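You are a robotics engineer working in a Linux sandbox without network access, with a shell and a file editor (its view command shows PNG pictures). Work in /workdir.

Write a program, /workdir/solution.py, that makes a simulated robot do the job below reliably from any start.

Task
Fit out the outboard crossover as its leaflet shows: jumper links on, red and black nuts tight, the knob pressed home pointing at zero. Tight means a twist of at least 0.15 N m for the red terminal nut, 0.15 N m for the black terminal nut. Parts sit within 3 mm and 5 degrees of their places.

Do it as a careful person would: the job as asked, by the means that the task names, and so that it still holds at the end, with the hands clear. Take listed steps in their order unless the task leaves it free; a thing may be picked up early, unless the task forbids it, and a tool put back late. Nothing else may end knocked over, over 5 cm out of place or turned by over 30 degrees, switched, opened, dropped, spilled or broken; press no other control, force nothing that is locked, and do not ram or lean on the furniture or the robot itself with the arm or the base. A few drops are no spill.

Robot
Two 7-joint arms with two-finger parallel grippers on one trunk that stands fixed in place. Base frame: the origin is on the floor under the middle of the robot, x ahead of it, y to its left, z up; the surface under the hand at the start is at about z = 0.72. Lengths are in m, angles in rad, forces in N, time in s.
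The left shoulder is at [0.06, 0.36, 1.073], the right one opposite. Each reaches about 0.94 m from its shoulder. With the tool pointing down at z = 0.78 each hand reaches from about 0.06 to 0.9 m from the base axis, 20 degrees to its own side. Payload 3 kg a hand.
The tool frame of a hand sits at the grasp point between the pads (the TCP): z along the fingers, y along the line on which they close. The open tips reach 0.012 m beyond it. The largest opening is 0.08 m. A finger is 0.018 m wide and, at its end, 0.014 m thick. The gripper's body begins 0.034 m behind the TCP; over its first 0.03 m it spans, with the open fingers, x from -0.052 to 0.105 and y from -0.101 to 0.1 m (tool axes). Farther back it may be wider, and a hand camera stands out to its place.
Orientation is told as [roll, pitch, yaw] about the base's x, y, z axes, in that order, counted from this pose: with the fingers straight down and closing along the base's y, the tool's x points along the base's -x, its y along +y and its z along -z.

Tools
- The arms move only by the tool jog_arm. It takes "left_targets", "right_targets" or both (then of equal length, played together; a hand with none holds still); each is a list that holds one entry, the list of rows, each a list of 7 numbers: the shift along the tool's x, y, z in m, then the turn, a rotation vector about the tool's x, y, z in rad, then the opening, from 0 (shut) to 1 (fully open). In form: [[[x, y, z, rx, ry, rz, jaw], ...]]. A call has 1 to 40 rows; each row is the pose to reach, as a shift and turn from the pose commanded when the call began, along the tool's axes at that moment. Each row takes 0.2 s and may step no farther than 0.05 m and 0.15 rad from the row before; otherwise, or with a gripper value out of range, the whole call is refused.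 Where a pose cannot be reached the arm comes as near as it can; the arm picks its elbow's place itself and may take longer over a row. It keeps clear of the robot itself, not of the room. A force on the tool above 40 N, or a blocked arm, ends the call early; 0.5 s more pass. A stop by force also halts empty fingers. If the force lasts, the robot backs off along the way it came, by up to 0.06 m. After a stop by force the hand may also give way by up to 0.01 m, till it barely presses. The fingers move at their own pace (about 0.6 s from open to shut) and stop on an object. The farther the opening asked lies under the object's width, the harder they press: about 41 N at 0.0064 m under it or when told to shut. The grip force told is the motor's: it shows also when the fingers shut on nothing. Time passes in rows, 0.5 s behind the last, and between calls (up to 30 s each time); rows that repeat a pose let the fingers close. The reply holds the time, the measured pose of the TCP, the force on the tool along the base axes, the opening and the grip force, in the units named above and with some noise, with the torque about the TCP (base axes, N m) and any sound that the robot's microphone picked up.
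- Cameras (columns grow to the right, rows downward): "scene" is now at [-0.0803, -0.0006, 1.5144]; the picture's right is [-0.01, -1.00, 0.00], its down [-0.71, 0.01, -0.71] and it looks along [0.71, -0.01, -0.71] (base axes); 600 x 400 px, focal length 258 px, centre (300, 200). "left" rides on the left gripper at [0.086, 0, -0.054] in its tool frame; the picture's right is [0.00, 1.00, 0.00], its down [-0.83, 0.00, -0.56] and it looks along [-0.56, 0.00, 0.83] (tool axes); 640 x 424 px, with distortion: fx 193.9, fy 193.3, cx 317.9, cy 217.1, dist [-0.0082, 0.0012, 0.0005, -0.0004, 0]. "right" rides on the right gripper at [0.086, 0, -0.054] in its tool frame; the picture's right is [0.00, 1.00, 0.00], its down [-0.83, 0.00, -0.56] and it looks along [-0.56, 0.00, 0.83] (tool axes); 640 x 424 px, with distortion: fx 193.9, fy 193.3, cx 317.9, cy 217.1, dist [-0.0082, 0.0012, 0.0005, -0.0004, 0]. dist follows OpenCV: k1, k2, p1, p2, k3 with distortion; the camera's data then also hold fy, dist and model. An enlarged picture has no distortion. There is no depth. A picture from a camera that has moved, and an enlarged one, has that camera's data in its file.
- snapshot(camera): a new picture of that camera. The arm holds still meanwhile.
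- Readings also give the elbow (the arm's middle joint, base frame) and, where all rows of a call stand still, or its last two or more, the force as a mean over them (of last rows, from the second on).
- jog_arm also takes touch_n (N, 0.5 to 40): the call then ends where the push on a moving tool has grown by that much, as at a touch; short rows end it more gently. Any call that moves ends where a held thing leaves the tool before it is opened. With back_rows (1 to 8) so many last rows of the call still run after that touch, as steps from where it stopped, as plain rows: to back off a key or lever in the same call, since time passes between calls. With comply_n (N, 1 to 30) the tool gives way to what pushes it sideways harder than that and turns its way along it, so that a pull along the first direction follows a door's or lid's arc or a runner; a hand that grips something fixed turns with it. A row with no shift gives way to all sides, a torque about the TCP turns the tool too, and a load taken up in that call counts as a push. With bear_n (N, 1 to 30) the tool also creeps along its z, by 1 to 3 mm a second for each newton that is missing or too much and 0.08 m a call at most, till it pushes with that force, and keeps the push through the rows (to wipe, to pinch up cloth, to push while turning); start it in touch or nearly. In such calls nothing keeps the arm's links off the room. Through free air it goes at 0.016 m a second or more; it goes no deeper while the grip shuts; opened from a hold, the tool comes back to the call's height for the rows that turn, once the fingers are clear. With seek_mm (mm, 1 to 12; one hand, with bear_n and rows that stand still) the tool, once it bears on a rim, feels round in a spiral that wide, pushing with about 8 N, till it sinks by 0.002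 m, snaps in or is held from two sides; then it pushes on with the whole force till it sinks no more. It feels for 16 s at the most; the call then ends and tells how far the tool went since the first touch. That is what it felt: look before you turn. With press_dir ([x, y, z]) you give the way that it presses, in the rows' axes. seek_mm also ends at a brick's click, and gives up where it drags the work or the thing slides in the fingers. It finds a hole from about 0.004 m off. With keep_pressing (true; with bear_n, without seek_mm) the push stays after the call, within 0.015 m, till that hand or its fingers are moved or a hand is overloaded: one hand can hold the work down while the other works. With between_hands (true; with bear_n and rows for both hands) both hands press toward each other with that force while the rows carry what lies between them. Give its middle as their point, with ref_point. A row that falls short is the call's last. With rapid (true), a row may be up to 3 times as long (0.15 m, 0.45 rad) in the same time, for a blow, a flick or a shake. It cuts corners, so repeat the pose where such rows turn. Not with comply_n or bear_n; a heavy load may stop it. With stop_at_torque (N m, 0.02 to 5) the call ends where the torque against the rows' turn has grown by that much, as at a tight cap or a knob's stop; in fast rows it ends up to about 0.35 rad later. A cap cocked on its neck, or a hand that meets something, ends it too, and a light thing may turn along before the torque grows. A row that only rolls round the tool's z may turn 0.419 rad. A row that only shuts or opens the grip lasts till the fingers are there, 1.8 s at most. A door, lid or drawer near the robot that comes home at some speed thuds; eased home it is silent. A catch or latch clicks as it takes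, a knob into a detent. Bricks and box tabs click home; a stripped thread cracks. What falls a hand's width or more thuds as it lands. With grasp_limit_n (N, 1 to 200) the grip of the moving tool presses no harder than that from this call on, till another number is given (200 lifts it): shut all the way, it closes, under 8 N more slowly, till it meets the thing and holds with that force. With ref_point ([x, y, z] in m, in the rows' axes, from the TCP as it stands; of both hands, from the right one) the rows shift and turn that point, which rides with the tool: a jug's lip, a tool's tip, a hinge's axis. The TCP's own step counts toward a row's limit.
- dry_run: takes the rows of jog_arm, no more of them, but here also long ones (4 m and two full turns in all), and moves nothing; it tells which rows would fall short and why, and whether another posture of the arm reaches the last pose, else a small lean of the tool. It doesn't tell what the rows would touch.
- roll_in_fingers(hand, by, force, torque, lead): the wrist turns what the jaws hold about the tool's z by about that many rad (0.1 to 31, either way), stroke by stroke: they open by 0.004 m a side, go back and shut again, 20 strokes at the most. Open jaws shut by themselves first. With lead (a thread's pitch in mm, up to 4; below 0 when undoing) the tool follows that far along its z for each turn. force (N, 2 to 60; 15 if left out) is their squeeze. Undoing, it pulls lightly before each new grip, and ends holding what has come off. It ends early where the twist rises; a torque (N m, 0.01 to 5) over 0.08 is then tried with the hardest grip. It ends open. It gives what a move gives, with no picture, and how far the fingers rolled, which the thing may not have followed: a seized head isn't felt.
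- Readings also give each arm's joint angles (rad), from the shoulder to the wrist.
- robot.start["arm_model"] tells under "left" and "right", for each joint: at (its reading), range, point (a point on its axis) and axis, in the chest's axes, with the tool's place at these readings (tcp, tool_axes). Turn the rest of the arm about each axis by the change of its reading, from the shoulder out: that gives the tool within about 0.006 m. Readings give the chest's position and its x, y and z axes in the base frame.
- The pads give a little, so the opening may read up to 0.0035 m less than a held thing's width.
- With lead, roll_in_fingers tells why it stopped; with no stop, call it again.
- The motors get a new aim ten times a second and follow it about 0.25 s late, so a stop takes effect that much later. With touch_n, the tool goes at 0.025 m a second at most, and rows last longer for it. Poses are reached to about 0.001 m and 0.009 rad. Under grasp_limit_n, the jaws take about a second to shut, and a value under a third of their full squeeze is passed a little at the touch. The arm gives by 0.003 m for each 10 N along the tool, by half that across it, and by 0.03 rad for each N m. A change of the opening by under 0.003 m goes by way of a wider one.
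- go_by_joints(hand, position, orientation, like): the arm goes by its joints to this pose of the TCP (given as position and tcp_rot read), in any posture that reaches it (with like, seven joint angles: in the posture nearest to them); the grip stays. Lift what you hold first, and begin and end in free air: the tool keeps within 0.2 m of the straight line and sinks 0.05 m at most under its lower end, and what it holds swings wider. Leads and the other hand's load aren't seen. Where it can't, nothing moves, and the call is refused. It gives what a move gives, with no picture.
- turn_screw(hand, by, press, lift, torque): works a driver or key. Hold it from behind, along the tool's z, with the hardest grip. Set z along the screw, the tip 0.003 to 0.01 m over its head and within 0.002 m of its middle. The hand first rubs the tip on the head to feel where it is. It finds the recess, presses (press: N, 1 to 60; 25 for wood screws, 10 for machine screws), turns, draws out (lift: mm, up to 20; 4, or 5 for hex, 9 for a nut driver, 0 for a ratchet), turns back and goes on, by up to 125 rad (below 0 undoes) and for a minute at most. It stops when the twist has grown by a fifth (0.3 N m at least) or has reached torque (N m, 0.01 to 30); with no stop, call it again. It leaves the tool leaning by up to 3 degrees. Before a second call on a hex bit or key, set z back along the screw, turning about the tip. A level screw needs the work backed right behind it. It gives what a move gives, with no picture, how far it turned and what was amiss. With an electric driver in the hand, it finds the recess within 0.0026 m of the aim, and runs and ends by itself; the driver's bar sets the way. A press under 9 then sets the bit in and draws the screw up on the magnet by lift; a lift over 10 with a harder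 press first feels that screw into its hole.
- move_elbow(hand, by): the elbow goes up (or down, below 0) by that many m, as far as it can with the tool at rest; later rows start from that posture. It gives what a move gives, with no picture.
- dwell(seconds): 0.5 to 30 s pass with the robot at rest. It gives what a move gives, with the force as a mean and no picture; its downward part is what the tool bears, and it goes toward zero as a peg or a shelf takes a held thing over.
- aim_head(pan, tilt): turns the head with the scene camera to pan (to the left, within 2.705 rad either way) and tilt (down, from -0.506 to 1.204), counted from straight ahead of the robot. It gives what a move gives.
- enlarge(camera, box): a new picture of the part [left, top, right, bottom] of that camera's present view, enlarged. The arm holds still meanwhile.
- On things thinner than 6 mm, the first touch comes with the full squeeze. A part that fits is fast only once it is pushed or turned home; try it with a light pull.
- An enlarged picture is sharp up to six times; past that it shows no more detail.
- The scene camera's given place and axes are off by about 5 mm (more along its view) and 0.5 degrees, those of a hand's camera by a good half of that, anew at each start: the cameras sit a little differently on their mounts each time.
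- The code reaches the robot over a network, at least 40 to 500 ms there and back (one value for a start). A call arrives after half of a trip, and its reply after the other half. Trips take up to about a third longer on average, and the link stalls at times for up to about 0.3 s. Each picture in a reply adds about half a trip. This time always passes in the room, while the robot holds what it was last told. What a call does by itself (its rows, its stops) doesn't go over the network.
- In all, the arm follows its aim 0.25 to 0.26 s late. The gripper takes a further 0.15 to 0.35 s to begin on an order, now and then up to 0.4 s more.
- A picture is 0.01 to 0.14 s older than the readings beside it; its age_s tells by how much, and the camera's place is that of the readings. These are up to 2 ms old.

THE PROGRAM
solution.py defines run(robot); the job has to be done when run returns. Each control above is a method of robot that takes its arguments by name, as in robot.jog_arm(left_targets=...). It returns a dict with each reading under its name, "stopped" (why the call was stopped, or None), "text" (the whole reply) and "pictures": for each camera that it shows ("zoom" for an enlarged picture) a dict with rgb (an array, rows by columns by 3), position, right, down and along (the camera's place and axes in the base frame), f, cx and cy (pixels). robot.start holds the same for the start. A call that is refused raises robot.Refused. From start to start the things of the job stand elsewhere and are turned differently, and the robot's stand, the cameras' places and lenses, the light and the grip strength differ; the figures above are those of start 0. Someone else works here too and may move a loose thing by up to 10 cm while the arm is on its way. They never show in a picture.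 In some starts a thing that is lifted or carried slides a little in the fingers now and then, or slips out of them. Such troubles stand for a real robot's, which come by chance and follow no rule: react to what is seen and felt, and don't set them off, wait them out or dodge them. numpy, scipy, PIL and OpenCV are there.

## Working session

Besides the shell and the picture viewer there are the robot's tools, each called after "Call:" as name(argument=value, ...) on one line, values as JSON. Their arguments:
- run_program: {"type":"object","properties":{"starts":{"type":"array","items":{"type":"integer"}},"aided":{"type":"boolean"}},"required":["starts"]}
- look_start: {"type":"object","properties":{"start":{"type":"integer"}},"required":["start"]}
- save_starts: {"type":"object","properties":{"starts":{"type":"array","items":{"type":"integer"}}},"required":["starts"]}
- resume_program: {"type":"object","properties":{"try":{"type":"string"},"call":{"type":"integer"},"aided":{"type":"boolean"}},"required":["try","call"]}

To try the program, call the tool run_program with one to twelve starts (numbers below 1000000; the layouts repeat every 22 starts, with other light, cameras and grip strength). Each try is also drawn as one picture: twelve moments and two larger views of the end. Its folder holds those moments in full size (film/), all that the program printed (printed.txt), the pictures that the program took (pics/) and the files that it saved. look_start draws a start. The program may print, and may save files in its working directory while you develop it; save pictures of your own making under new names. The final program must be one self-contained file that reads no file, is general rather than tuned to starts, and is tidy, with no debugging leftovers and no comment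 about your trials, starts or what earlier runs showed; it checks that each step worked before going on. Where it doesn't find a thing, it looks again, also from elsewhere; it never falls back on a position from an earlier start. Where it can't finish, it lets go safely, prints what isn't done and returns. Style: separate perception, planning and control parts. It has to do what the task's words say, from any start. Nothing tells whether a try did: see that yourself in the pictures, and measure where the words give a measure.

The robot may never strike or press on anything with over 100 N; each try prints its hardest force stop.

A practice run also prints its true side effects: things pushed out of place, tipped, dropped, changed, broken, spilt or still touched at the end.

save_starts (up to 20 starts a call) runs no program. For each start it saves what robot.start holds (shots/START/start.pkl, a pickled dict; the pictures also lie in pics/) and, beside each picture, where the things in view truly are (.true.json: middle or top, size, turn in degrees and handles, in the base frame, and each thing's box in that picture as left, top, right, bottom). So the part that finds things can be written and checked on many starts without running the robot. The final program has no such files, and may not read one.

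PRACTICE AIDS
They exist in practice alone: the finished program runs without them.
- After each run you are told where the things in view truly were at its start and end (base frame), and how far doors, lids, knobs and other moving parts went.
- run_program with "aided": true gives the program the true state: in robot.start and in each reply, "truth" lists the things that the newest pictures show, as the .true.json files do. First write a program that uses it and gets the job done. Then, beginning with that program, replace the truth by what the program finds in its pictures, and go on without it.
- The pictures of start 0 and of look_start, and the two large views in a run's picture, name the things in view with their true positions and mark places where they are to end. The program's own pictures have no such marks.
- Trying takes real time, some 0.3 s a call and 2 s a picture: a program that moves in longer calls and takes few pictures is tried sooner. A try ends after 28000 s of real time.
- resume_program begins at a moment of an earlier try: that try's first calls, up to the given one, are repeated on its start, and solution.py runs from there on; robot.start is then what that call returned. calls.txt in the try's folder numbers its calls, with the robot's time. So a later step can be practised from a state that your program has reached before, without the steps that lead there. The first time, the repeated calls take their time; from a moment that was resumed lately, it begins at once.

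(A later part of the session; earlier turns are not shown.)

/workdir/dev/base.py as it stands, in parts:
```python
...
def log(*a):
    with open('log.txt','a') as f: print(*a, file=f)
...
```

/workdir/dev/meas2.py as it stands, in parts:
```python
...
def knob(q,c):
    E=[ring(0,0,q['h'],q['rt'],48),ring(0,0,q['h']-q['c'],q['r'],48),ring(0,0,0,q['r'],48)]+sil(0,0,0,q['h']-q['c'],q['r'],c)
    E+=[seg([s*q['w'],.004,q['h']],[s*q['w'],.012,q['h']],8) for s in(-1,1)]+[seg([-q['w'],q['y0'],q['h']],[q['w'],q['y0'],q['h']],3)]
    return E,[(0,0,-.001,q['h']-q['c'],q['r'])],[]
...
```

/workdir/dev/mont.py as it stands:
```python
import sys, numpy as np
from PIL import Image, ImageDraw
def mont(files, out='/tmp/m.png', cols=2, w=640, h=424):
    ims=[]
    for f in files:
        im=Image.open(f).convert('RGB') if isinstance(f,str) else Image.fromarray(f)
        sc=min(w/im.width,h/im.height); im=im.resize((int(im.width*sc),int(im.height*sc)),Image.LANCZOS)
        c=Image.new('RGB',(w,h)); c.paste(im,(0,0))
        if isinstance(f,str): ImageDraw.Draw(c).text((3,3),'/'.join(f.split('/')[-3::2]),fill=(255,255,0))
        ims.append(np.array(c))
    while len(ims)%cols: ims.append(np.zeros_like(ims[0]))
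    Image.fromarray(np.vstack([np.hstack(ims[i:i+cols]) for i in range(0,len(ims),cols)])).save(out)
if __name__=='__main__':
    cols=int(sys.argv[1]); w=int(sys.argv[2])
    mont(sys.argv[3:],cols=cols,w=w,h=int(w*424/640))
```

View /tmp/m.png

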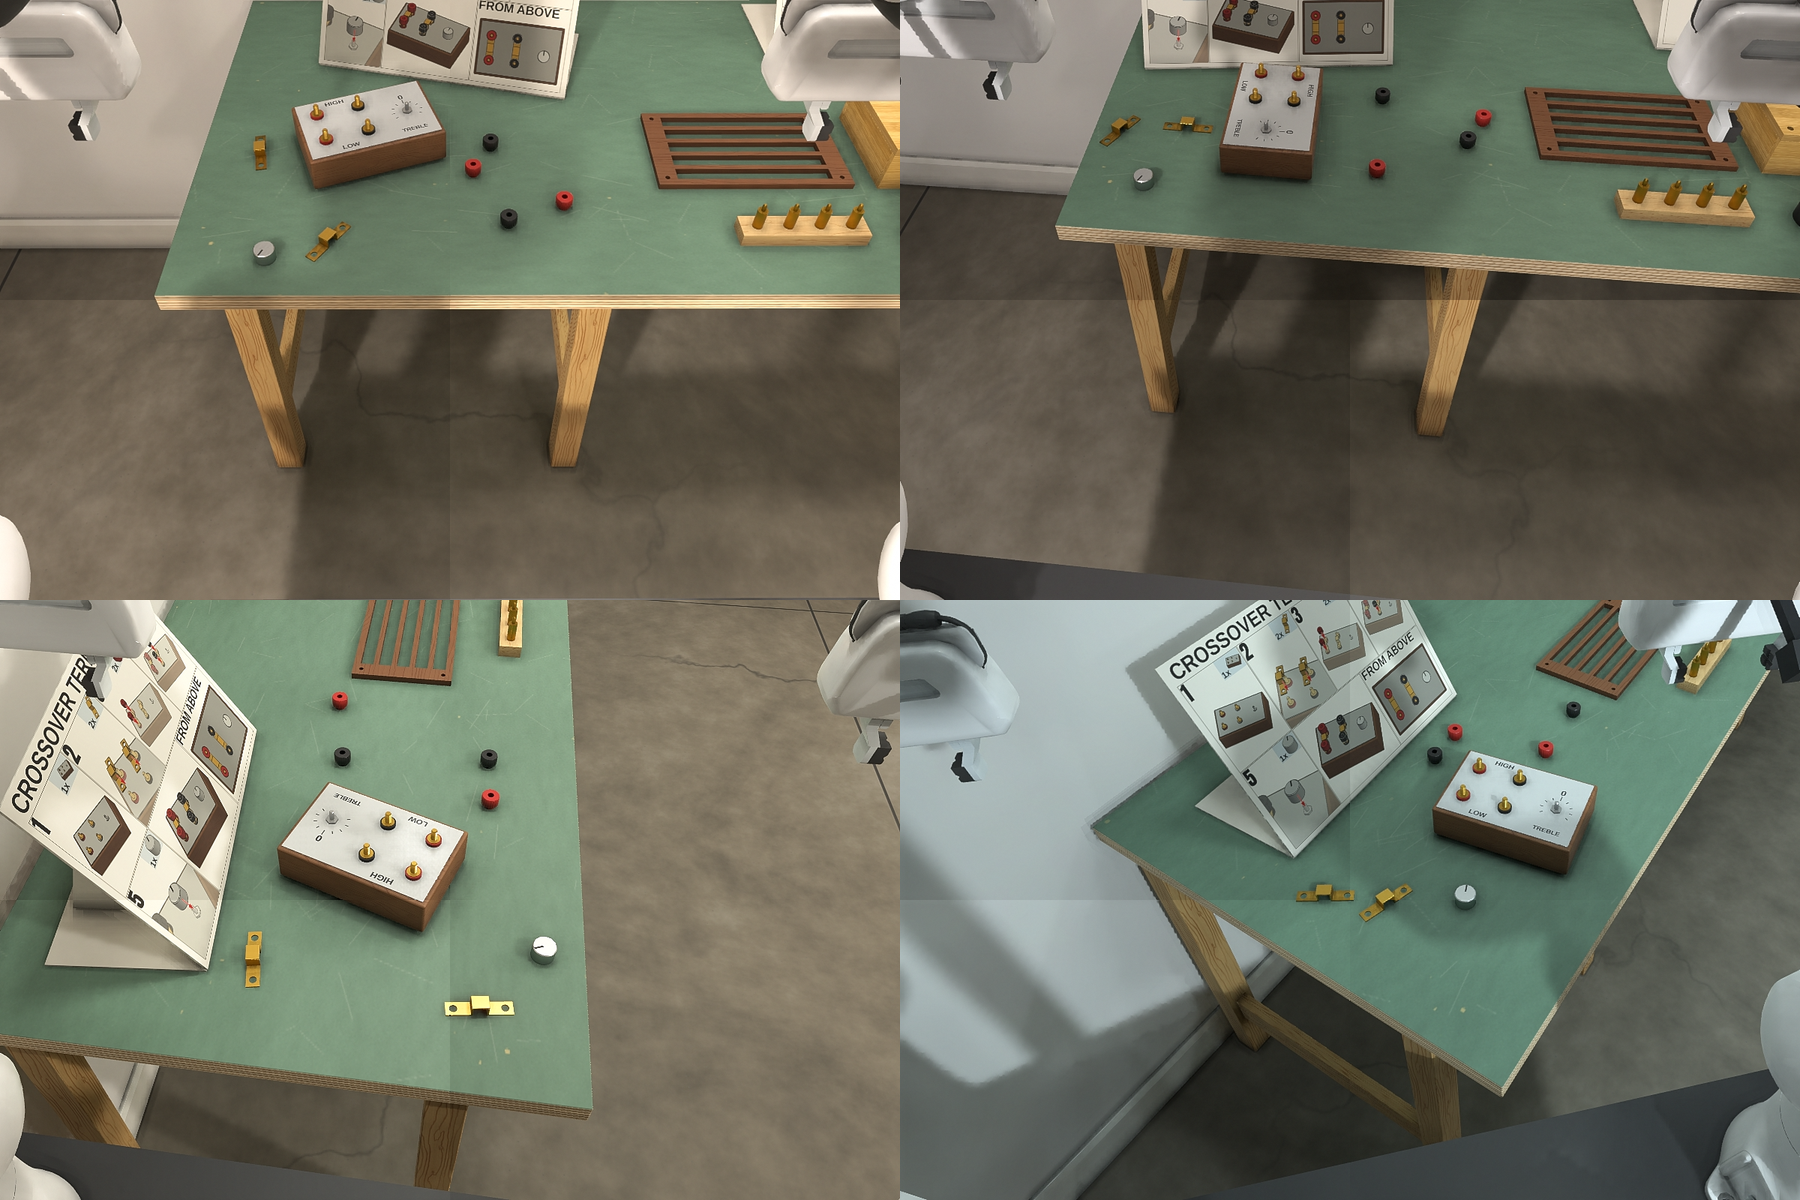

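```bash
cd /workdir/dev; cat > truths.py <<'E'
import json,re,pickle,numpy as np
def truth(s):
    """Job things at a start, from the saved shots and the collected pictures."""
    seen={}
    for c in ('scene','left','right'):
        for t in json.load(open(f'/workdir/shots/{s%22}/pics/000_{c}.true.json'))['things']:
            seen[(t['name'],tuple(t['centre']))]=t
    return list(seen.values())
E
python3 - <<'E'
import pickle,numpy as np,cv2
from truths import truth
np.set_printoptions(precision=2,suppress=True,linewidth=160)
for s in (0,3,5,7,10,11,13,14,17,18):
    L=pickle.load(open(f'../runs/012_start{s}/log.pkl','rb'))
    t=[p for p in L if p['tag']=='tile']
    im=np.vstack([np.hstack([t[0]['rgb'],t[2]['rgb']]),np.hstack([t[1]['rgb'],t[3]['rgb']])])
    for tag,p,im in [('sc',t[0],im)]+[('hd',p,p['rgb']) for p in L if p['tag']=='wide'][1:]:
        l=np.log(cv2.GaussianBlur(im.astype('f4'),(0,0),1.0)+10); F=np.stack([l.mean(2),l[...,0]-l[...,1],l[...,2]-l[...,1]],-1)
        g=(F[...,1]<-0.12)&(F[...,2]<-0.04); ref=np.median(F[g],0)
        o=f"{s} {tag} ref {ref} sd {1.48*np.median(abs(F[g]-ref),0)} "
        C=np.array([p['right'],p['down'],p['along']]).T
        done=set()
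        for th in truth(s):
            n=th['name'].split()[0]
            if n not in('red','black','treble','jumper','outboard') or n in done: continue
            P=np.array(th['centre'])+[0,0,0.019 if n=='outboard' else 0]
            if n=='outboard': P[:2]+=0.025*np.array([np.cos(np.radians(th['yaw'])),np.sin(np.radians(th['yaw']))])
            d=(P-p['position'])@C; u,v=int(p['cx']+p['f']*d[0]/d[2]),int(p['cy']+p['f']*d[1]/d[2])
            if not(20<u<im.shape[1]-20 and 20<v<im.shape[0]-20): continue
            W=F[v-18:v+18,u-18:u+18].reshape(-1,3)-ref; m=(np.hypot(W[:,1],W[:,2])>0.16)
            if m.sum()>10: o+=f"{n[:3]} {np.median(W[m],0)} "; done.add(n)
        print(o)
E
```

```text
0 sc ref [ 4.81 -0.17 -0.2 ] sd [0.1  0.01 0.01] out [0.49 0.2  0.14] jum [-0.27  0.44 -0.63] red [-0.38  1.13  0.03] bla [-0.9   0.22  0.12] tre [0.33 0.21 0.13] 
0 hd ref [ 4.72 -0.19 -0.2 ] sd [0.15 0.01 0.01] out [0.4  0.19 0.13] jum [-0.44  0.42 -0.58] red [-0.14  1.02  0.09] bla [-0.65  0.19  0.13] tre [0.12 0.21 0.1 ] 
3 sc ref [ 4.66 -0.18 -0.18] sd [0.11 0.01 0.01] out [0.44 0.2  0.14] jum [-0.26  0.39 -0.5 ] red [-0.51  1.08  0.03] bla [-0.79  0.2   0.13] tre [0.35 0.21 0.14] 
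3 hd ref [ 4.68 -0.18 -0.16] sd [0.13 0.01 0.01] out [0.38 0.2  0.13] jum [-0.3   0.33 -0.31] red [-0.19  0.87  0.06] bla [-0.75  0.2   0.12] tre [0.13 0.2  0.12] 
5 sc ref [ 4.77 -0.21 -0.16] sd [0.15 0.01 0.  ] out [0.47 0.2  0.14] jum [-0.33  0.43 -0.52] red [-0.38  1.21  0.03] bla [-0.73  0.21  0.13] tre [0.25 0.21 0.13] 
5 hd ref [ 4.84 -0.19 -0.17] sd [0.16 0.01 0.01] out [0.31 0.2  0.13] jum [-0.58  0.38 -0.49] red [-0.12  1.03  0.08] bla [-0.44  0.18  0.14] tre [-0.01  0.21  0.09] 
7 sc ref [ 4.97 -0.17 -0.19] sd [0.07 0.01 0.01] out [0.44 0.18 0.13] jum [-0.08  0.41 -0.69] red [-0.59  1.01  0.01] bla [-0.68  0.19  0.12] tre [0.56 0.18 0.16] 
7 hd ref [ 4.92 -0.19 -0.16] sd [0.16 0.02 0.02] out [0.34 0.18 0.12] jum [-0.38  0.42 -0.63] red [-0.14  0.97  0.06] bla [-0.68  0.18  0.13] 
10 sc ref [ 4.79 -0.29 -0.14] sd [0.16 0.01 0.01] out [0.6  0.2  0.14] jum [-0.27  0.43 -0.6 ] red [-0.3   1.11  0.04] bla [-0.82  0.2   0.13] tre [0.47 0.2  0.13] 
10 hd ref [ 4.79 -0.24 -0.16] sd [0.22 0.01 0.01] out [0.51 0.2  0.13] jum [-0.3   0.43 -0.58] red [-0.13  0.99  0.04] bla [-0.78  0.2   0.1 ] tre [0.24 0.2  0.12] 
11 sc ref [ 4.71 -0.19 -0.17] sd [0.16 0.01 0.01] out [0.56 0.2  0.14] jum [-0.41  0.41 -0.52] red [-0.35  1.19  0.04] bla [-0.63  0.19  0.13] tre [0.35 0.21 0.14] 
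11 hd ref [ 4.7  -0.19 -0.17] sd [0.18 0.01 0.01] out [0.49 0.19 0.13] jum [-0.4   0.35 -0.4 ] red [-0.25  0.97  0.07] bla [-0.26  0.2   0.13] tre [0.12 0.2  0.12] 
13 sc ref [ 4.93 -0.22 -0.14] sd [0.06 0.01 0.01] out [0.5  0.19 0.13] jum [-0.07  0.4  -0.63] red [-0.57  1.14  0.03] bla [-0.64  0.19  0.13] tre [0.54 0.19 0.13] 
13 hd ref [ 4.93 -0.17 -0.15] sd [0.15 0.02 0.02] out [0.39 0.19 0.13] jum [-0.36  0.44 -0.66] red [-0.03  0.91  0.08] bla [-0.47  0.19  0.12] tre [0.2  0.19 0.12] 
14 sc ref [ 4.74 -0.15 -0.2 ] sd [0.12 0.01 0.  ] out [0.49 0.2  0.14] jum [-0.24  0.4  -0.53] red [-0.48  1.05  0.03] bla [-0.7   0.21  0.13] tre [0.32 0.2  0.14] 
14 hd ref [ 4.62 -0.17 -0.17] sd [0.16 0.01 0.01] out [0.21 0.2  0.12] jum [-0.47  0.41 -0.53] red [-0.26  0.97  0.04] bla [-0.54  0.19  0.13] tre [0.11 0.2  0.1 ] 
17 sc ref [ 4.97 -0.17 -0.15] sd [0.05 0.01 0.  ] out [0.57 0.19 0.14] jum [ 0.1   0.38 -0.6 ] red [-0.5   1.13  0.03] bla [-0.73  0.2   0.13] tre [0.61 0.17 0.15] 
17 hd ref [ 4.75 -0.17 -0.15] sd [0.15 0.01 0.01] out [0.51 0.19 0.13] jum [-0.45  0.46 -0.69] red [-0.12  0.91  0.05] bla [-0.65  0.19  0.13] 
18 sc ref [ 4.76 -0.17 -0.17] sd [0.11 0.01 0.01] out [0.49 0.2  0.14] jum [-0.45  0.38 -0.49] red [-0.51  1.22  0.04] bla [-0.73  0.2   0.14] tre [0.28 0.21 0.14] 
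18 hd ref [ 4.75 -0.21 -0.15] sd [0.15 0.01 0.01] out [0.34 0.2  0.13] jum [-0.37  0.37 -0.44] red [-0.09  0.99  0.09] bla [-0.4   0.2   0.13] tre [-0.02  0.21  0.1 ] 
```

```bash
cd /workdir/dev/src; cat > 00_head.py <<'E'
"""Fits out the outboard crossover: two jumper links, four terminal nuts and the treble knob.

The file has five parts: the things and their measures, perception (pictures to poses),
planning (poses to grasps and routes), control (the arms), and the job that ties them together.
Lengths are in metres, angles in radians, forces in newtons; a pose is a 4 x 4 matrix.
"""
from dataclasses import dataclass, field, replace
from functools import cached_property
from itertools import product

import cv2
import numpy as np
from scipy.spatial.transform import Rotation


class Trouble(Exception):
    """A step did not go as planned; the job looks afresh and tries it again."""


def make_pose(position=(0, 0, 0), yaw=0.0, turn=None):
    """Pose at a position, turned by a rotation vector and then about the vertical."""
    pose = np.eye(4)
    pose[:2, :2] = [[np.cos(yaw), -np.sin(yaw)], [np.sin(yaw), np.cos(yaw)]]
    if turn is not None:
        pose[:3, :3] = pose[:3, :3] @ Rotation.from_rotvec(turn).as_matrix()
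    pose[:3, 3] = position
    return pose


def inverse(pose):
    return np.linalg.inv(pose)


def transform(pose, points):
    return np.asarray(points) @ pose[:3, :3].T + pose[:3, 3]


def yaw_of(pose):
    return float(np.arctan2(pose[1, 0], pose[0, 0]))


def tilt_of(pose):
    return float(np.arccos(np.clip(pose[2, 2], -1, 1)))


def wrap(angle):
    return (angle + np.pi) % (2 * np.pi) - np.pi


def length(vectors):
    return np.linalg.norm(vectors, axis=-1)


def unit(vectors):
    return vectors / np.maximum(length(vectors), 1e-9)[..., None]


def heading(angle):
    return np.array([np.cos(angle), np.sin(angle)])


def grid(*axes):
    """All combinations of the values along each axis, one per row."""
    return np.stack(np.meshgrid(*axes, indexing="ij"), -1).reshape(-1, len(axes))
E
cat > 10_things.py <<'E'
# ======================================================================================
# The things and their measures
# ======================================================================================

BENCH_Z = 0.72
PLATE_Z = BENCH_Z + 0.058

# The box's frame lies in the middle of its top plate: x toward the dial, y toward the "0".
BOX_HALF = (0.100, 0.066)
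PLATE_HALF = (0.095, 0.061)
RED_X, BLACK_X, POST_Y = -0.0682, -0.0061, 0.029
POST_RADIUS, POST_TOP, SHOULDER_TOP = 0.0039, 0.0207, 0.00575
SHAFT_XY, SHAFT_TOP = (0.060, -0.004), 0.0161

# A part's frame lies in the middle of its underside; a link's length and the pointer run along y.
LINK_HALF, LINK_SHEET, HAT_HALF, LINK_HEIGHT = (0.0081, 0.0382), 0.002, 0.010, 0.0155
NUT_RADIUS, NUT_HEIGHT = 0.0119, 0.020
KNOB_RADIUS, KNOB_HEIGHT = 0.014, 0.0192

# The leaflet's frame lies in the middle of its lower edge, with x pointing into the leaflet.
LEAFLET_HALF, LEAFLET_HEIGHT, LEAFLET_SLOPE = 0.212, 0.265, 1.73


class Shape:
    """Cylinders and blocks that hide what lies behind them, and the edges that show on them."""

    def __init__(self, spacing=0.0015):
        self.spacing = spacing
        self.cylinders, self.blocks, self.outlined, self.curves = [], [], [], []

    def add_cylinder(self, x, y, bottom, top, radius, outline=None):
        """`outline` is the range of heights over which its sides show as straight edges."""
        self.cylinders.append((x, y, bottom, top, radius))
        if outline:
            self.outlined.append((x, y, *outline, radius))

    def add_block(self, corner, opposite):
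        self.blocks.append((np.minimum(corner, opposite), np.maximum(corner, opposite)))

    def add_ring(self, x, y, z, radius):
        angles = np.linspace(0, 2 * np.pi, max(12, int(2 * np.pi * radius / self.spacing)), endpoint=False)
        cos, sin, zero = np.cos(angles), np.sin(angles), np.zeros_like(angles)
        self.curves.append((np.c_[x + radius * cos, y + radius * sin, z + zero], np.c_[-sin, cos, zero]))

    def add_lines(self, *corners, spacing=None):
        self.curves += [self._line(a, b, spacing) for a, b in zip(corners, corners[1:])]

    def _line(self, start, end, spacing=None):
        span = np.subtract(end, start)
        count = max(1, round(length(span) / (spacing or self.spacing)))
        return start + np.outer((np.arange(count) + 0.5) / count, span), np.tile(unit(span), (count, 1))

    def edges(self, eye):
        """Points on the edges and the edges' directions there, as seen from `eye`."""
        curves = list(self.curves)
        for x, y, bottom, top, radius in self.outlined:
            away = eye[:2] - (x, y)
            spread = np.arccos(radius / max(length(away), 1.01 * radius))
            for angle in np.arctan2(away[1], away[0]) + np.array([-spread, spread]):
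                foot = (x, y) + radius * heading(angle)
                curves.append(self._line((*foot, bottom), (*foot, top), self.spacing / 2))
        return np.vstack([c[0] for c in curves]), np.vstack([c[1] for c in curves])

    def hides(self, points, eye, skin=1e-4):
        """Which points have some of this shape between them and the eye."""
        rays = eye - points
        rays = np.where(np.abs(rays) < 1e-9, 1e-9, rays)
        hidden = np.zeros(len(points), bool)
        for low, high in self.blocks:
            a, b = (low + skin - points) / rays, (high - skin - points) / rays
            hidden |= np.maximum(np.minimum(a, b).max(1), 0) < np.minimum(np.maximum(a, b).min(1), 1)
        flat = (rays[:, :2] ** 2).sum(1)
        for x, y, bottom, top, radius in self.cylinders:
            offset = points[:, :2] - (x, y)
            middle = -(offset * rays[:, :2]).sum(1) / flat
            half = np.sqrt(np.maximum(middle ** 2 - ((offset ** 2).sum(1) - (radius - skin) ** 2) / flat, 0))
            a, b = (bottom + skin - points[:, 2]) / rays[:, 2], (top - skin - points[:, 2]) / rays[:, 2]
            enter = np.maximum(np.maximum(middle - half, np.minimum(a, b)), 0)
            hidden |= enter < np.minimum(np.minimum(middle + half, np.maximum(a, b)), 1)
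        return hidden

    @cached_property
    def hulls(self):
        """The corner points of each solid."""
        circle = heading(np.linspace(0, 2 * np.pi, 16, endpoint=False)).T
        rounds = [np.array([(*((x, y) + radius * c), z) for c in circle for z in (bottom, top)])
                  for x, y, bottom, top, radius in self.cylinders]
        return rounds + [grid(*zip(low, high)) for low, high in self.blocks]


def box_shape():
    shape = Shape(0.002)
    a, b = PLATE_HALF
    shape.add_lines((-a, -b, 0), (a, -b, 0), (a, b, 0), (-a, b, 0), (-a, -b, 0), spacing=0.003)
    shape.add_block((-BOX_HALF[0], -BOX_HALF[1], BENCH_Z - PLATE_Z), (*BOX_HALF, 0))
    for x, y in product((RED_X, BLACK_X), (-POST_Y, POST_Y)):
        shape.add_cylinder(x, y, -0.001, 0.0044, 0.0099)
        shape.add_cylinder(x, y, 0, SHOULDER_TOP, 0.0082)
        shape.add_cylinder(x, y, 0, POST_TOP - 0.001, POST_RADIUS, outline=(0.011, POST_TOP - 0.002))
        for z, radius in ((0, 0.0099), (0.0044, 0.0099), (SHOULDER_TOP, 0.0082), (POST_TOP, 0.003)):
            shape.add_ring(x, y, z, radius)
    shape.add_cylinder(*SHAFT_XY, 0, SHAFT_TOP - 0.001, 0.003, outline=(0.006, SHAFT_TOP - 0.002))
    shape.add_ring(*SHAFT_XY, SHAFT_TOP, 0.002)
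    return shape


def link_shape():
    shape = Shape()
    half, end = LINK_HALF
    inner, under = HAT_HALF - LINK_SHEET, LINK_HEIGHT - LINK_SHEET
    shape.add_block((-half, -HAT_HALF, under), (half, HAT_HALF, LINK_HEIGHT))
    for s in (-1, 1):
        shape.add_block((-half, s * inner, 0), (half, s * end, LINK_SHEET))
        shape.add_block((-half, s * inner, 0), (half, s * HAT_HALF, LINK_HEIGHT))
        shape.add_ring(0, s * POST_Y, LINK_SHEET, 0.00426)
        profile = [(0, LINK_HEIGHT), (HAT_HALF, LINK_HEIGHT), (HAT_HALF, LINK_SHEET), (end, LINK_SHEET),
                   (end, 0), (inner, 0), (inner, under), (0, under)]
        for x in (-half, half):
            shape.add_lines(*[(x, s * y, z) for y, z in profile])
        for y, z in profile[1:-1]:
            shape.add_lines((-half, s * y, z), (half, s * y, z))
    return shape


def nut_shape():
    shape = Shape()
    shape.add_cylinder(0, 0, 0.0057, NUT_HEIGHT - 0.001, NUT_RADIUS - 0.0002)
    shape.add_cylinder(0, 0, 0.0057, NUT_HEIGHT, 0.011)
    shape.add_cylinder(0, 0, 0, 0.006, 0.0079)
    shape.outlined.append((0, 0, 0.0067, NUT_HEIGHT - 0.001, NUT_RADIUS))
    for z, radius in ((NUT_HEIGHT, 0.00433), (NUT_HEIGHT, 0.011), (0.0057, 0.0117), (0, 0.0079), (0, 0.00433)):
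        shape.add_ring(0, 0, z, radius)
    return shape


def knob_shape():
    shape = Shape()
    shape.add_cylinder(0, 0, 0, KNOB_HEIGHT - 0.0012, KNOB_RADIUS, outline=(0.001, KNOB_HEIGHT - 0.002))
    shape.add_cylinder(0, 0, 0, KNOB_HEIGHT, 0.013)
    shape.add_ring(0, 0, KNOB_HEIGHT, 0.013)
    shape.add_ring(0, 0, 0, KNOB_RADIUS)
    return shape


def hand_shape(gap):
    """The fingers and the gripper's body in the tool frame, as the hand's camera sees them."""
    shape = Shape()
    for s in (-1, 1):
        shape.add_block((-0.0095, s * (gap / 2 - 0.0003), -0.006), (0.0095, s * (gap / 2 + 0.0155), 0.013))
        shape.add_block((-0.012, s * (gap / 2 + 0.003), -0.04), (0.012, s * (gap / 2 + 0.029), -0.004))
    shape.add_block((-0.033, -0.105, -0.1), (0.033, 0.105, -0.032))
    return shape


@dataclass(frozen=True)
class Kind:
    """A kind of loose part."""
    name: str
    shape: Shape
    colour: str
    height: float
    width: float        # between the pads
    grip_z: float       # the TCP's height over its underside
    seat_z: float       # its underside's height over the plate once it is fitted
    pin_top: float      # height of the post or shaft that it goes onto


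BOX = box_shape()
LINK = Kind("jumper link", link_shape(), "brass", LINK_HEIGHT, 0.016, 0.0165, SHOULDER_TOP, POST_TOP)
RED_NUT = Kind("red nut", nut_shape(), "red", NUT_HEIGHT, 0.0233, 0.022, SHOULDER_TOP + LINK_SHEET, POST_TOP)
BLACK_NUT = replace(RED_NUT, name="black nut", colour="black")
KNOB = Kind("knob", knob_shape(), "grey", KNOB_HEIGHT, 0.0272, 0.021, 0.0037, SHAFT_TOP)
NUTS = (RED_NUT, BLACK_NUT)


@dataclass(frozen=True)
class Site:
    """A place on the box where a part belongs."""
    name: str
    kind: Kind
    x: float
    y: float

    def pose(self, box, height=None):
        """The part's pose when seated, or with its underside at that height over the plate."""
        return box @ make_pose((self.x, self.y, self.kind.seat_z if height is None else height))


SITES = (
    Site("the link on the red posts", LINK, RED_X, 0),
    Site("the link on the black posts", LINK, BLACK_X, 0),
    Site("the red HIGH nut", RED_NUT, RED_X, POST_Y),
    Site("the red LOW nut", RED_NUT, RED_X, -POST_Y),
    Site("the black HIGH nut", BLACK_NUT, BLACK_X, POST_Y),
    Site("the black LOW nut", BLACK_NUT, BLACK_X, -POST_Y),
    Site("the knob", KNOB, *SHAFT_XY),
)
E
cat > 20_vision.py <<'E'
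# ======================================================================================
# Perception: pictures, and shapes fitted to their edges
# ======================================================================================

GREY_ON_BENCH = np.array([0.20, 0.135])     # log(R/G) and log(B/G) of grey, less the bench's
EDGE_WEIGHTS = np.array([0.7, 1.2, 0.9], np.float32)
EDGE_CONTRAST = 0.035
EDGE_NOISE = 0.0005
ON_A_SURFACE = (0.05, 0.05, 0, 0, 0, 0.5)   # how freely a fit may shift and turn a shape


class Picture:
    """A pinhole picture whose camera has the given pose (right, down, along) in the base frame."""

    def __init__(self, rgb, pose, focal, centre, hand=None):
        self.rgb, self.pose, self.focal, self.centre = rgb, pose, focal, np.asarray(centre) - 0.5
        self.hand = hand
        self.size = np.array(rgb.shape[1::-1])
        logs = np.log(cv2.GaussianBlur(rgb.astype(np.float32), (0, 0), 0.8) + 10)
        self.tones = np.dstack([logs.mean(2), logs[..., 0] - logs[..., 1], logs[..., 2] - logs[..., 1]])

    @property
    def eye(self):
        return self.pose[:3, 3]

    def project(self, points):
        local = (np.asarray(points) - self.eye) @ self.pose[:3, :3]
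        return self.centre + self.focal * local[..., :2] / np.maximum(local[..., 2:], 1e-3)

    def pixel_size(self, points):
        return (np.asarray(points) - self.eye) @ self.pose[:3, 2] / self.focal

    def rays(self, pixels):
        flat = (pixels - self.centre) / self.focal
        return flat @ self.pose[:3, :2].T + self.pose[:3, 2]

    def at_height(self, pixels, z):
        rays = self.rays(pixels)
        return self.eye + rays * ((z - self.eye[2]) / np.minimum(rays[..., 2:], -1e-3))

    def contains(self, pixels, border=3):
        return ((pixels >= border) & (pixels < self.size - border)).all(-1)

    def sample(self, image, pixels):
        """Values of an image of this size at rows by columns of pixel places; 0 outside it."""
        return cv2.remap(image, np.clip(pixels, -9, 9999).astype(np.float32), None, cv2.INTER_LINEAR)

    def silhouette(self, *bodies, grow=0):
        """Mask of the pixels that the (shape, pose) bodies cover."""
        mask = np.zeros(self.rgb.shape[:2], np.uint8)
        for shape, pose in bodies:
            for hull in shape.hulls:
                corners = np.clip(self.project(transform(pose, hull)), -3e4, 3e4)
                cv2.fillConvexPoly(mask, cv2.convexHull(corners.round().astype(np.int32)), 1)
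        return cv2.dilate(mask, disc(grow)) > 0

    @cached_property
    def tint(self):
        """Each pixel's colour against grey, judged by the green of the bench."""
        colour = self.tones[..., 1:]
        greenish = (colour[..., 0] < -0.11) & (colour[..., 1] < -0.05)
        if greenish.sum() < 500:
            return colour + 0.18 - GREY_ON_BENCH
        return colour - np.median(colour[greenish], 0) - GREY_ON_BENCH

    @cached_property
    def masks(self):
        strength = length(self.tint)
        hue = np.degrees(np.arctan2(self.tint[..., 1], self.tint[..., 0]))
        bench = length(self.tint + GREY_ON_BENCH) < 0.10
        return {"bench": bench,
                "plain": (strength < 0.13) & ~bench,
                "brass": (strength > 0.16) & (hue > -112) & (hue < -48),
                "red": (strength > 0.35) & (np.abs(hue) < 22)}


def disc(radius):
    side = 2 * int(round(radius)) + 1
    return cv2.getStructuringElement(cv2.MORPH_ELLIPSE, (side, side))


def visible_edges(picture, shape, pose, others):
    """The edge points in view: their places, directions, pixels and normals in the picture."""
    points, tangents = shape.edges(transform(inverse(pose), picture.eye))
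    points, tangents = transform(pose, points), tangents @ pose[:3, :3].T
    shown = picture.contains(picture.project(points))
    for blocker, place in [(shape, pose), *others, *([picture.hand] if picture.hand else [])]:
        into = inverse(place)
        shown &= ~blocker.hides(transform(into, points), transform(into, picture.eye))
    points, tangents = points[shown], tangents[shown]
    pixels = picture.project(points)
    along = unit(picture.project(points + 1e-4 * tangents) - pixels)
    return points, tangents, pixels, along[:, ::-1] * (-1, 1)


def contrast_across(picture, pixels, normals):
    """Strength of an edge at each of rows by columns of pixels, with one normal to a row."""
    normals = normals[:, None]
    along = normals[..., ::-1] * (1, -1)
    step = sum(picture.sample(picture.tones, pixels + 0.7 * normals + k * along)
               - picture.sample(picture.tones, pixels - 0.7 * normals + k * along) for k in (-1.5, 0, 1.5))
    inside = picture.contains(pixels)
    return length(step * EDGE_WEIGHTS / 3) * inside


def match_edges(picture, shape, pose, others, width):
    """For each edge point in view: the plane through the eye in which the nearest real edge lies."""
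    points, tangents, pixels, normals = visible_edges(picture, shape, pose, others)
    if not len(points):
        return points, points, np.zeros(0, bool)
    steps = np.linspace(-1, 1, 41)
    offsets = np.maximum(width / picture.pixel_size(points), 2.0)[:, None] * steps
    contrast = contrast_across(picture, pixels[:, None] + offsets[..., None] * normals[:, None], normals)
    peaks = np.zeros_like(contrast)
    inner = contrast[:, 1:-1]
    peaks[:, 1:-1] = inner * ((inner >= contrast[:, :-2]) & (inner >= contrast[:, 2:]) & (inner > EDGE_CONTRAST))
    rows, best = np.arange(len(points)), np.argmax(np.sqrt(peaks) * np.exp(-steps ** 2), 1)
    planes = unit(np.cross(picture.rays(pixels + offsets[rows, best, None] * normals), tangents))
    return points, planes, peaks[rows, best] > 0


@dataclass
class Fit:
    pose: np.ndarray
    support: float      # the share of the edges in view that the pictures bear out
    count: int          # how many edge points do so


def fit_shape(pictures, shape, pose, freedom, widths, others=(), axes=np.eye(3), calibrate=False):
    """Move a shape until its edges lie on those in the pictures.

    `freedom` is the expected error of the pose's shift and turn along `axes`, and `widths` are the
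    shrinking distances within which edges are sought. With `calibrate`, all pictures' cameras
    are moved too, by one shift and turn in their own axes.
    """
    spread = np.r_[freedom, np.multiply([0.004] * 3 + [0.01] * 3, calibrate)]
    total = np.zeros(12)
    for width in widths:
        slopes, misses, shown = [], [], 0
        for picture in pictures:
            points, planes, found = match_edges(picture, shape, pose, others, width)
            shown += len(points)
            points, planes, camera = points[found], planes[found], picture.pose[:3, :3]
            misses.append(((points - picture.eye) * planes).sum(1))
            slopes.append(np.c_[planes @ axes, np.cross(points - pose[:3, 3], planes) @ axes,
                                -planes @ camera, -np.cross(points - picture.eye, planes) @ camera])
        slopes, misses = np.vstack(slopes) * spread, np.concatenate(misses)
        pixel = max(picture.pixel_size(pose[:3, 3]) for picture in pictures)
        step = np.zeros(12)
        for _ in range(6):
            weights = 1 / (1 + ((misses + slopes @ step) / max(width / 4, pixel / 2)) ** 2) / EDGE_NOISE ** 2
            step = -np.linalg.solve(slopes.T * weights @ slopes + np.eye(12), slopes.T @ (weights * misses) + total)
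        total += step
        change = step * spread
        pose = make_pose(pose[:3, 3] + axes @ change[:3], turn=axes @ change[3:6]) @ make_pose(-pose[:3, 3]) @ pose
        for picture in pictures if calibrate else ():
            picture.pose = picture.pose @ make_pose(change[6:9], turn=change[9:])
    count = int((np.abs(misses + slopes @ step) < max(0.0003, 0.8 * pixel)).sum())
    return Fit(pose, count / max(shown, 1), count)


def best_shift(picture, shape, pose, shifts, others=()):
    """The pose shifted by that one of `shifts` at which its edges meet the most contrast."""
    points, _, _, normals = visible_edges(picture, shape, pose, others)
    if not len(points):
        return pose
    contrast = contrast_across(picture, picture.project(points[:, None] + shifts), normals)
    score = np.sqrt(np.minimum(contrast, 0.25)).sum(0)
    return make_pose(shifts[np.argmax(score)]) @ pose


def level_shifts(radius, step):
    span = np.arange(-radius, radius + step / 2, step)
    return grid(span, span, [0])


def turned_to_pointer(picture, pose):
    """The knob's pose turned so that its y follows the dark pointer, or None if none shows."""
    angles = np.radians(np.arange(360))
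    spokes = np.linspace(0.005, 0.0115, 14)[:, None, None] * heading(angles).T
    face = np.dstack([spokes, np.full(spokes.shape[:2], KNOB_HEIGHT)])
    light = picture.sample(picture.tones, picture.project(transform(pose, face)))[..., 0].mean(0)
    dark = (np.roll(light, 25) + np.roll(light, -25)) / 2 - light
    peak = int(np.argmax(dark))
    if dark[peak] < 0.2:
        return None
    near = np.arange(-20, 21)
    weights = np.maximum(dark[(peak + near) % 360] - dark[peak] / 2, 0)
    return pose @ make_pose(yaw=np.radians(peak + weights @ near / weights.sum() - 90))
E
cat > 30_survey.py <<'E'
# ======================================================================================
# Perception: finding the box, the leaflet and the parts
# ======================================================================================

@dataclass
class Part:
    """A loose part as last seen."""
    kind: Kind
    pose: np.ndarray

    @property
    def xy(self):
        return self.pose[:2, 3]


def level_cells(middle, radius, step, z):
    """A square of points at one height, as an array of rows (x) by columns (y)."""
    span = np.arange(-radius, radius + step / 2, step)
    return grid(middle[0] + span, middle[1] + span, [z]).reshape(len(span), len(span), 3)


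def match_template(layers, cells, radius, yaws, template):
    """The best score and pose for a flat template; it maps x and y to weights, one per layer."""
    step = cells[1, 0, 0] - cells[0, 0, 0]
    offsets = level_cells((0, 0), step * round(radius / step), step, 0)
    best = (-np.inf, None)
    for yaw in yaws:
        local = transform(make_pose(yaw=-yaw), offsets)
        kernels = template(local[..., 0], local[..., 1])
        score = sum(cv2.filter2D(layer, -1, kernel.astype(np.float32), borderType=cv2.BORDER_CONSTANT)
                    for layer, kernel in zip(layers, kernels))
        place = np.unravel_index(np.argmax(score), score.shape)
        if score[place] > best[0]:
            best = (score[place], make_pose(cells[place], yaw))
    return best


def find_box(picture, middle, radius, fitted=()):
    """Search a square round `middle` for the grey plate in its brown rim; the box's pose or None."""
    def template(x, y):
        out = np.maximum(np.abs(x) - PLATE_HALF[0], np.abs(y) - PLATE_HALF[1])
        inside, border, rim = out < 0, (out < 0) & (out > -0.007), (out > 0.001) & (out < 0.007)
        return [(inside / inside.sum() + border / border.sum()) / 4 - rim / rim.sum() / 2]

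    plain = np.where(picture.masks["plain"], 1, -1).astype(np.float32)
    if picture.hand:
        plain[picture.silhouette(picture.hand)] = 0
    cells = level_cells(middle, radius + 0.12, 0.003, PLATE_Z)
    layer = picture.sample(plain, picture.project(cells))
    score, pose = match_template([layer], cells, 0.13, np.radians(np.arange(0, 180, 3)), template)
    if score < 0.35:
        return None
    fits = [fit_box([picture], pose @ make_pose(yaw=yaw), fitted, (0.005, 0.004, 0.003, 0.002)) for yaw in (0, np.pi)]
    ends = grid(np.linspace(-0.008, 0.008, 5) + RED_X, np.linspace(-0.04, 0.04, 21), [0.004])[None]
    colourful = [-picture.sample(plain, picture.project(transform(fit.pose, ends))).mean() for fit in fits]
    best = max(zip(fits, colourful), key=lambda pair: pair[0].support + pair[1] / 4)[0]
    return best.pose if best.support > 0.3 else None


def fitted_bodies(box, fitted):
    return [(site.kind.shape, site.pose(box)) for site in fitted]


def fit_box(pictures, box, fitted, widths=(), others=(), calibrate=False):
    return fit_shape(pictures, BOX, box, ON_A_SURFACE, (*widths, 0.0015, 0.001, 0.0007, 0.0005),
                     [*fitted_bodies(box, fitted), *others], calibrate=calibrate)


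def find_leaflet(picture, box):
    """The pose of the leaflet's lower edge, where white paper rises from the bench, or None."""
    def template(x, y):
        within = np.abs(y) < LEAFLET_HALF
        front, back = within & (x < -0.003) & (x > -0.015), within & (x > 0.003) & (x < 0.015)
        ends = (np.abs(y) > LEAFLET_HALF + 0.004) & (np.abs(y) < LEAFLET_HALF + 0.03) & (x > 0) & (x < 0.012)
        return 0.4 * front / front.sum() + 0.2 * ends / ends.sum(), 0.4 * back / back.sum()

    bench, light = picture.masks["bench"], picture.tones[..., 0]
    paper = (length(picture.tint) < 0.2) & (light > np.median(light[bench]) + 0.1) & ~bench
    unseen = picture.silhouette((BOX, box), grow=3)
    cells = level_cells(box[:2, 3], 0.55, 0.004, BENCH_Z)
    layers = [picture.sample(np.where(unseen, 0.7, mask).astype(np.float32), picture.project(cells))
              for mask in (bench, paper)]
    score, pose = match_template(layers, cells, 0.25, np.radians(np.arange(-130, 130, 2)), template)
    return pose if score > 0.72 else None


def find_parts(picture, box):
    """The loose parts on the bench, roughly placed: blobs of their colour and size amid green."""
    masks, light = picture.masks, picture.tones[..., 0]
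    covered = picture.silhouette((BOX, box), *([picture.hand] if picture.hand else []), grow=2)
    millimetre = 0.001 / picture.pixel_size(picture.at_height(picture.size / 2, BENCH_Z))
    parts = []
    for colour in ("brass", "red", "plain"):
        mask = cv2.morphologyEx((masks[colour] & ~covered).astype(np.uint8), cv2.MORPH_CLOSE, disc(millimetre))
        mask = cv2.morphologyEx(mask, cv2.MORPH_OPEN, disc(max(1, millimetre * (1 if colour == "brass" else 2.5))))
        count, labels, stats, _ = cv2.connectedComponentsWithStats(mask)
        for label in range(1, count):
            if not 0.00012 < stats[label, cv2.CC_STAT_AREA] * (0.001 / millimetre) ** 2 < 0.006:
                continue
            blob = (labels == label).astype(np.uint8)
            around = (cv2.dilate(blob, disc(8 * millimetre + 2)) > cv2.dilate(blob, disc(3 * millimetre + 1))) & ~covered
            green = around & masks["bench"]
            if green.sum() < max(0.5 * around.sum(), 10):
                continue
            lighter = np.median(light[blob > 0]) - np.percentile(light[green], 60)
            kind = {"brass": LINK, "red": RED_NUT}.get(colour, KNOB if lighter > -0.15 else BLACK_NUT)
            part = part_from_blob(picture, kind, np.argwhere(blob)[:, ::-1])
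            if part:
                parts.append(part)
    return parts


def part_from_blob(picture, kind, pixels):
    """An upright part where the pixels are, or None if they are not of its size."""
    points = picture.at_height(pixels, BENCH_Z + {LINK: 0.005, KNOB: 0.015}.get(kind, 0.011))[:, :2]
    middle, sides, angle = cv2.minAreaRect(points.astype(np.float32))
    narrow, long = sorted(sides)
    yaw = np.radians(angle) + (np.pi / 2 if sides[0] > sides[1] else 0)
    if kind is LINK:
        fits = 0.045 < long < 0.095 and 0.009 < narrow < 0.042
        yaw = np.arctan2(*np.linalg.eigh(np.cov(points.T))[1][::-1, 0])
    else:
        fits = 0.016 < long < 0.052 and 0.012 < narrow < 0.036
    return Part(kind, make_pose((*middle, BENCH_Z), yaw)) if fits else None
E
cd ..; cat > build.sh <<'E'
#!/bin/bash
# build.sh [dev]: joins the sources; with "dev" the logging hooks are appended
cd /workdir/dev
python3 - "$@" <<'P'
import glob,sys
text='\n\n'.join(open(f).read() for f in sorted(glob.glob('src/*.py')))
open('sol.py','w').write(text)
extra=''.join('\n\n'+open(f+'.py').read() for f in sys.argv[1:] if f!='lib')
if 'lib' not in sys.argv: open('../solution.py','w').write(text+extra)
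P
E
chmod +x build.sh; ./build.sh lib
cat > t_survey.py <<'E'
import pickle,time,sys
from sol import *
from truths import truth
from mont import mont
np.set_printoptions(precision=3,suppress=True,linewidth=160)
MOUNT=make_pose((0.086,0,-0.054)); MOUNT[:3,:3]=np.array([[0,1,0],[-.827,0,-.5622],[-.5622,0,.827]]).T
def scene(L):
    t=[p for p in L if p['tag']=='tile']; p=t[0]
    im=np.vstack([np.hstack([t[0]['rgb'],t[2]['rgb']]),np.hstack([t[1]['rgb'],t[3]['rgb']])])
    T=make_pose(p['position']); T[:3,:3]=np.c_[p['right'],p['down'],p['along']]
    return Picture(im,T,p['f'],(p['cx'],p['cy']))
def handpic(p,mount=MOUNT):
    T=make_pose(p['tp']); T[:3,:3]=p['tR']
    return Picture(p['rgb'],T@mount,p['f'],(p['cx'],p['cy']),(hand_shape(p.get('gap',0.08)),T))
def draw(pic,bodies,others=(),im=None):
    im=pic.rgb.copy() if im is None else im
    for sh,T in bodies:
        for a in visible_edges(pic,sh,T,others)[2]: cv2.circle(im,(int(a[0]*16),int(a[1]*16)),12,(0,255,255),-1,cv2.LINE_AA,4)
    return im
if __name__=='__main__':
  ims=[]
  for s in (0,3,5,7,10,11,13,14,17,18):
    L=pickle.load(open(f'../runs/012_start{s}/log.pkl','rb')); tr=truth(s)
    tb=[t for t in tr if 'cross' in t['name']][0]
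    for k,pic in enumerate([scene(L)]+[handpic(p) for p in L if p['tag']=='wide']):
        t0=time.time(); box=find_box(pic,(0.65,0) if k==0 else tb['centre'][:2],0.4 if k==0 else 0.15); t1=time.time()
        if box is None: print(s,k,'NO BOX'); continue
        off=box[:2,3]-tb['centre'][:2]
        o=f"{s} {k} box {off*1000} {np.degrees(wrap(yaw_of(box)-np.radians(tb['yaw']))):.1f} s{fit_box([pic],box,()).support:.2f} "
        if k==0:
            lf=find_leaflet(pic,box); o+='leaf '+('None' if lf is None else f"{lf[:2,3]+0.0965*lf[:2,0]-off} {np.degrees(yaw_of(lf))-90:.0f} ")
        t2=time.time(); parts=find_parts(pic,box)
        for p in parts:
            c=[(length(p.xy-off-t['centre'][:2]),t) for t in tr if p.kind.name.split()[0] in t['name']]; d,t=min(c,key=lambda a:a[0])
            o+=f"| {p.kind.colour[:3]} "+(f"{d*1000:.0f}" if d<0.02 else f"FALSE{p.xy}")+(f" {np.degrees(wrap(2*(yaw_of(p.pose)-np.radians(t['yaw'])))/2):.0f}d" if p.kind is LINK else '')
        print(o,f"n={len(parts)} t {t1-t0:.1f} {t2-t1:.1f} {time.time()-t2:.1f}")
        ims.append(draw(pic,[(BOX,box)]+[(p.kind.shape,p.pose) for p in parts]))
  pickle.dump(ims,open('/tmp/ims.pkl','wb'))
E
python3 t_survey.py
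```

```text
0 0 box [-3.227 -4.568] -0.4 s0.72 leaf [1.071 0.009] -104 | bra 3 1d| bra 5 2d| red 2| red 3| bla 3| bla 5| gre 6 n=7 t 0.7 1.5 0.4
0 1 box [1.956 1.695] -0.3 s0.86 | bra 0 0d| bra 1 1d| red 2| red 2| gre 6| bla 5| bla 4 n=7 t 0.4 0.0 0.1
0 2 box [-1.313  0.869] -0.2 s0.85 | bra 2 0d| bra 5 4d| red 2| red 2| gre FALSE[ 0.651 -0.076]| gre 3| bla 4 n=7 t 0.4 0.0 0.1
3 0 box [2.29  4.896] 0.9 s0.79 leaf [1.056 0.14 ] -82 | bra 5 4d| bra 3 -1d| red 6| red 5| bla 9| bla 8| gre 1 n=7 t 0.7 1.4 0.2
3 1 box [ 1.065 -5.647] 0.4 s0.62 | bra 6 0d| bra 2 -1d| red 3| red 5| gre 5| bla 9| bla 6 n=7 t 0.3 0.0 0.0
3 2 box [-1.241  0.142] 0.5 s0.75 | bra 5 -1d| bra 4 -0d| red 4| red 3| bla 5| gre 2| bla 4| gre FALSE[0.857 0.363] n=8 t 0.3 0.0 0.0
5 0 box [-6.925 -6.347] 0.1 s0.64 leaf [ 1.049 -0.11 ] -104 | bra 5 5d| bra 4 1d| red 5| red 4| bla 5| gre 1| bla 6 n=7 t 0.6 1.3 0.3
5 1 box [-2.614  2.296] -0.0 s0.87 | bra 2 1d| bra 2 1d| bra FALSE[ 0.64  -0.447] -71d| red 2| red 1| gre 2| bla 6| bla 2 n=8 t 0.4 0.0 0.0
5 2 box [-0.741  3.718] 0.1 s0.91 | bra 3 2d| bra 5 1d| red 3| red 4| bla 4| bla 4| gre 2 n=7 t 0.3 0.0 0.0
7 0 box [  4.729 -14.071] -0.0 s0.67 leaf [0.588 0.38 ] 4 | bra 4 -0d| bra 3 1d| red 7| red 4| bla 8| bla 10| gre 2 n=7 t 0.5 1.2 0.5
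7 1 box [1.871 1.935] 0.6 s0.90 | bra 2 -0d| red 1| red 1| gre 2| bla 3| bla 2 n=6 t 0.4 0.0 0.1
7 2 box [-2.812 -0.837] 0.6 s0.73 | bra 4 0d| red 5| red 9| bla 9| bla 6 n=5 t 0.4 0.0 0.1
10 0 box [ 7.309 -0.31 ] 0.5 s0.73 leaf [0.811 0.035] -44 | bra 4 1d| bra 2 -1d| red 3| red 2| bla 5| bla 5| gre 2 n=7 t 0.7 1.5 0.3
10 1 box [-2.688 -0.611] 0.1 s0.73 | bra 12 -2d| red 0| red 1| gre 4| bla 2 n=5 t 0.4 0.0 0.1
10 2 box [-1.049  2.285] 0.4 s0.79 | bra 3 -1d| bra 4 1d| red 3| red 1| gre 1| bla 4| bla 4 n=7 t 0.4 0.0 0.1
11 0 box [-6.62   1.647] 0.6 s0.81 leaf [ 1.078 -0.149] -80 | bra FALSE[ 0.879 -0.716] -36d| bra 5 -0d| bra 5 -2d| red 1| red 3| bla 4| gre 4| bla 5 n=8 t 0.7 1.3 0.3
11 1 box [2.255 0.261] 0.3 s0.81 | bra 4 0d| bra 3 -0d| bra FALSE[ 0.729 -0.688] -88d| red 2| red 2| gre 2| bla 4| bla 4 n=8 t 0.3 0.0 0.0
11 2 box [ 0.781 -2.528] 0.1 s0.81 | bra 2 2d| bra 2 2d| red 2| red 2| bla 1| bla 5| gre 2 n=7 t 0.3 0.0 0.0
13 0 box [14.682 -1.59 ] -0.8 s0.58 leaf [0.549 0.36 ] 2 | bra 3 -0d| bra 7 -0d| red 3| red 4| bla 5| bla 3| gre 2 n=7 t 0.6 1.3 0.2
13 1 box [ 4.96  -3.381] -0.1 s0.65 | bra 5 1d| red 2| red 2| gre 2| bla 1| bla 1 n=6 t 0.4 0.0 0.0
13 2 box [-2.318 -1.476] 0.2 s0.69 | bra 4 0d| red 2| red 2| gre 2| bla 2| bla 1 n=6 t 0.4 0.0 0.1
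14 0 box [-9.544  6.972] 0.7 s0.66 leaf [ 1.08  -0.055] -100 | bra 6 -2d| bra 7 -0d| red 5| red 1| bla 4| bla 5| gre 7 n=7 t 0.7 1.6 0.3
14 1 box [1.127 2.377] 0.4 s0.58 | bra 7 0d| bra 8 -1d| red 2| red 1| bla 5| bla 4| bla FALSE[ 0.923 -0.31 ] n=7 t 0.4 0.0 0.1
14 2 box [ 1.386 -0.794] 0.5 s0.71 | bra 2 -1d| bra 3 -2d| red 2| red 2| bla 3| bla 3| gre 3| gre FALSE[0.907 0.317] n=8 t 0.4 0.0 0.1
17 0 box [ 9.429 -0.191] 0.6 s0.62 leaf [0.531 0.347] -14 | bra 1 1d| bra 3 1d| red 4| red 4| bla 7| bla 4| gre 4 n=7 t 0.7 1.6 0.3
17 1 box [-1.507 -1.39 ] 0.5 s0.94 | bra 0 -2d| red 1| red 2| gre 2| bla 3| bla 3 n=6 t 0.4 0.0 0.1
17 2 box [-1.473  1.021] 0.6 s0.48 | bra 4 0d| red 4| red 4| bla 6| bla 7 n=5 t 0.4 0.0 0.1
18 0 box [11.988 -7.417] -0.5 s0.53 leaf [1.045 0.021] -86 | bra 7 6d| bra 3 -2d| red 7| red 5| bla 7| bla 6| gre 2 n=7 t 0.7 1.5 0.2
18 1 box [-4.245 -0.526] -0.2 s0.75 | bra 2 -0d| bra 3 1d| red 1| red 3| gre 6| bla 3| bla 3 n=7 t 0.4 0.0 0.1
18 2 box [-1.616 -1.249] -0.3 s0.64 | bra 1 1d| bra 5 -1d| red 2| red 4| bla 3| bla 5| gre 3 n=7 t 0.3 0.0 0.0
```

```bash
cd /workdir/dev; python3 - <<'E'
import pickle
from mont import mont
ims=pickle.load(open('/tmp/ims.pkl','rb'))
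mont([ims[i] for i in (2,5,22,23)],cols=2,w=800,h=528)
E
```

```text
(no output)
```

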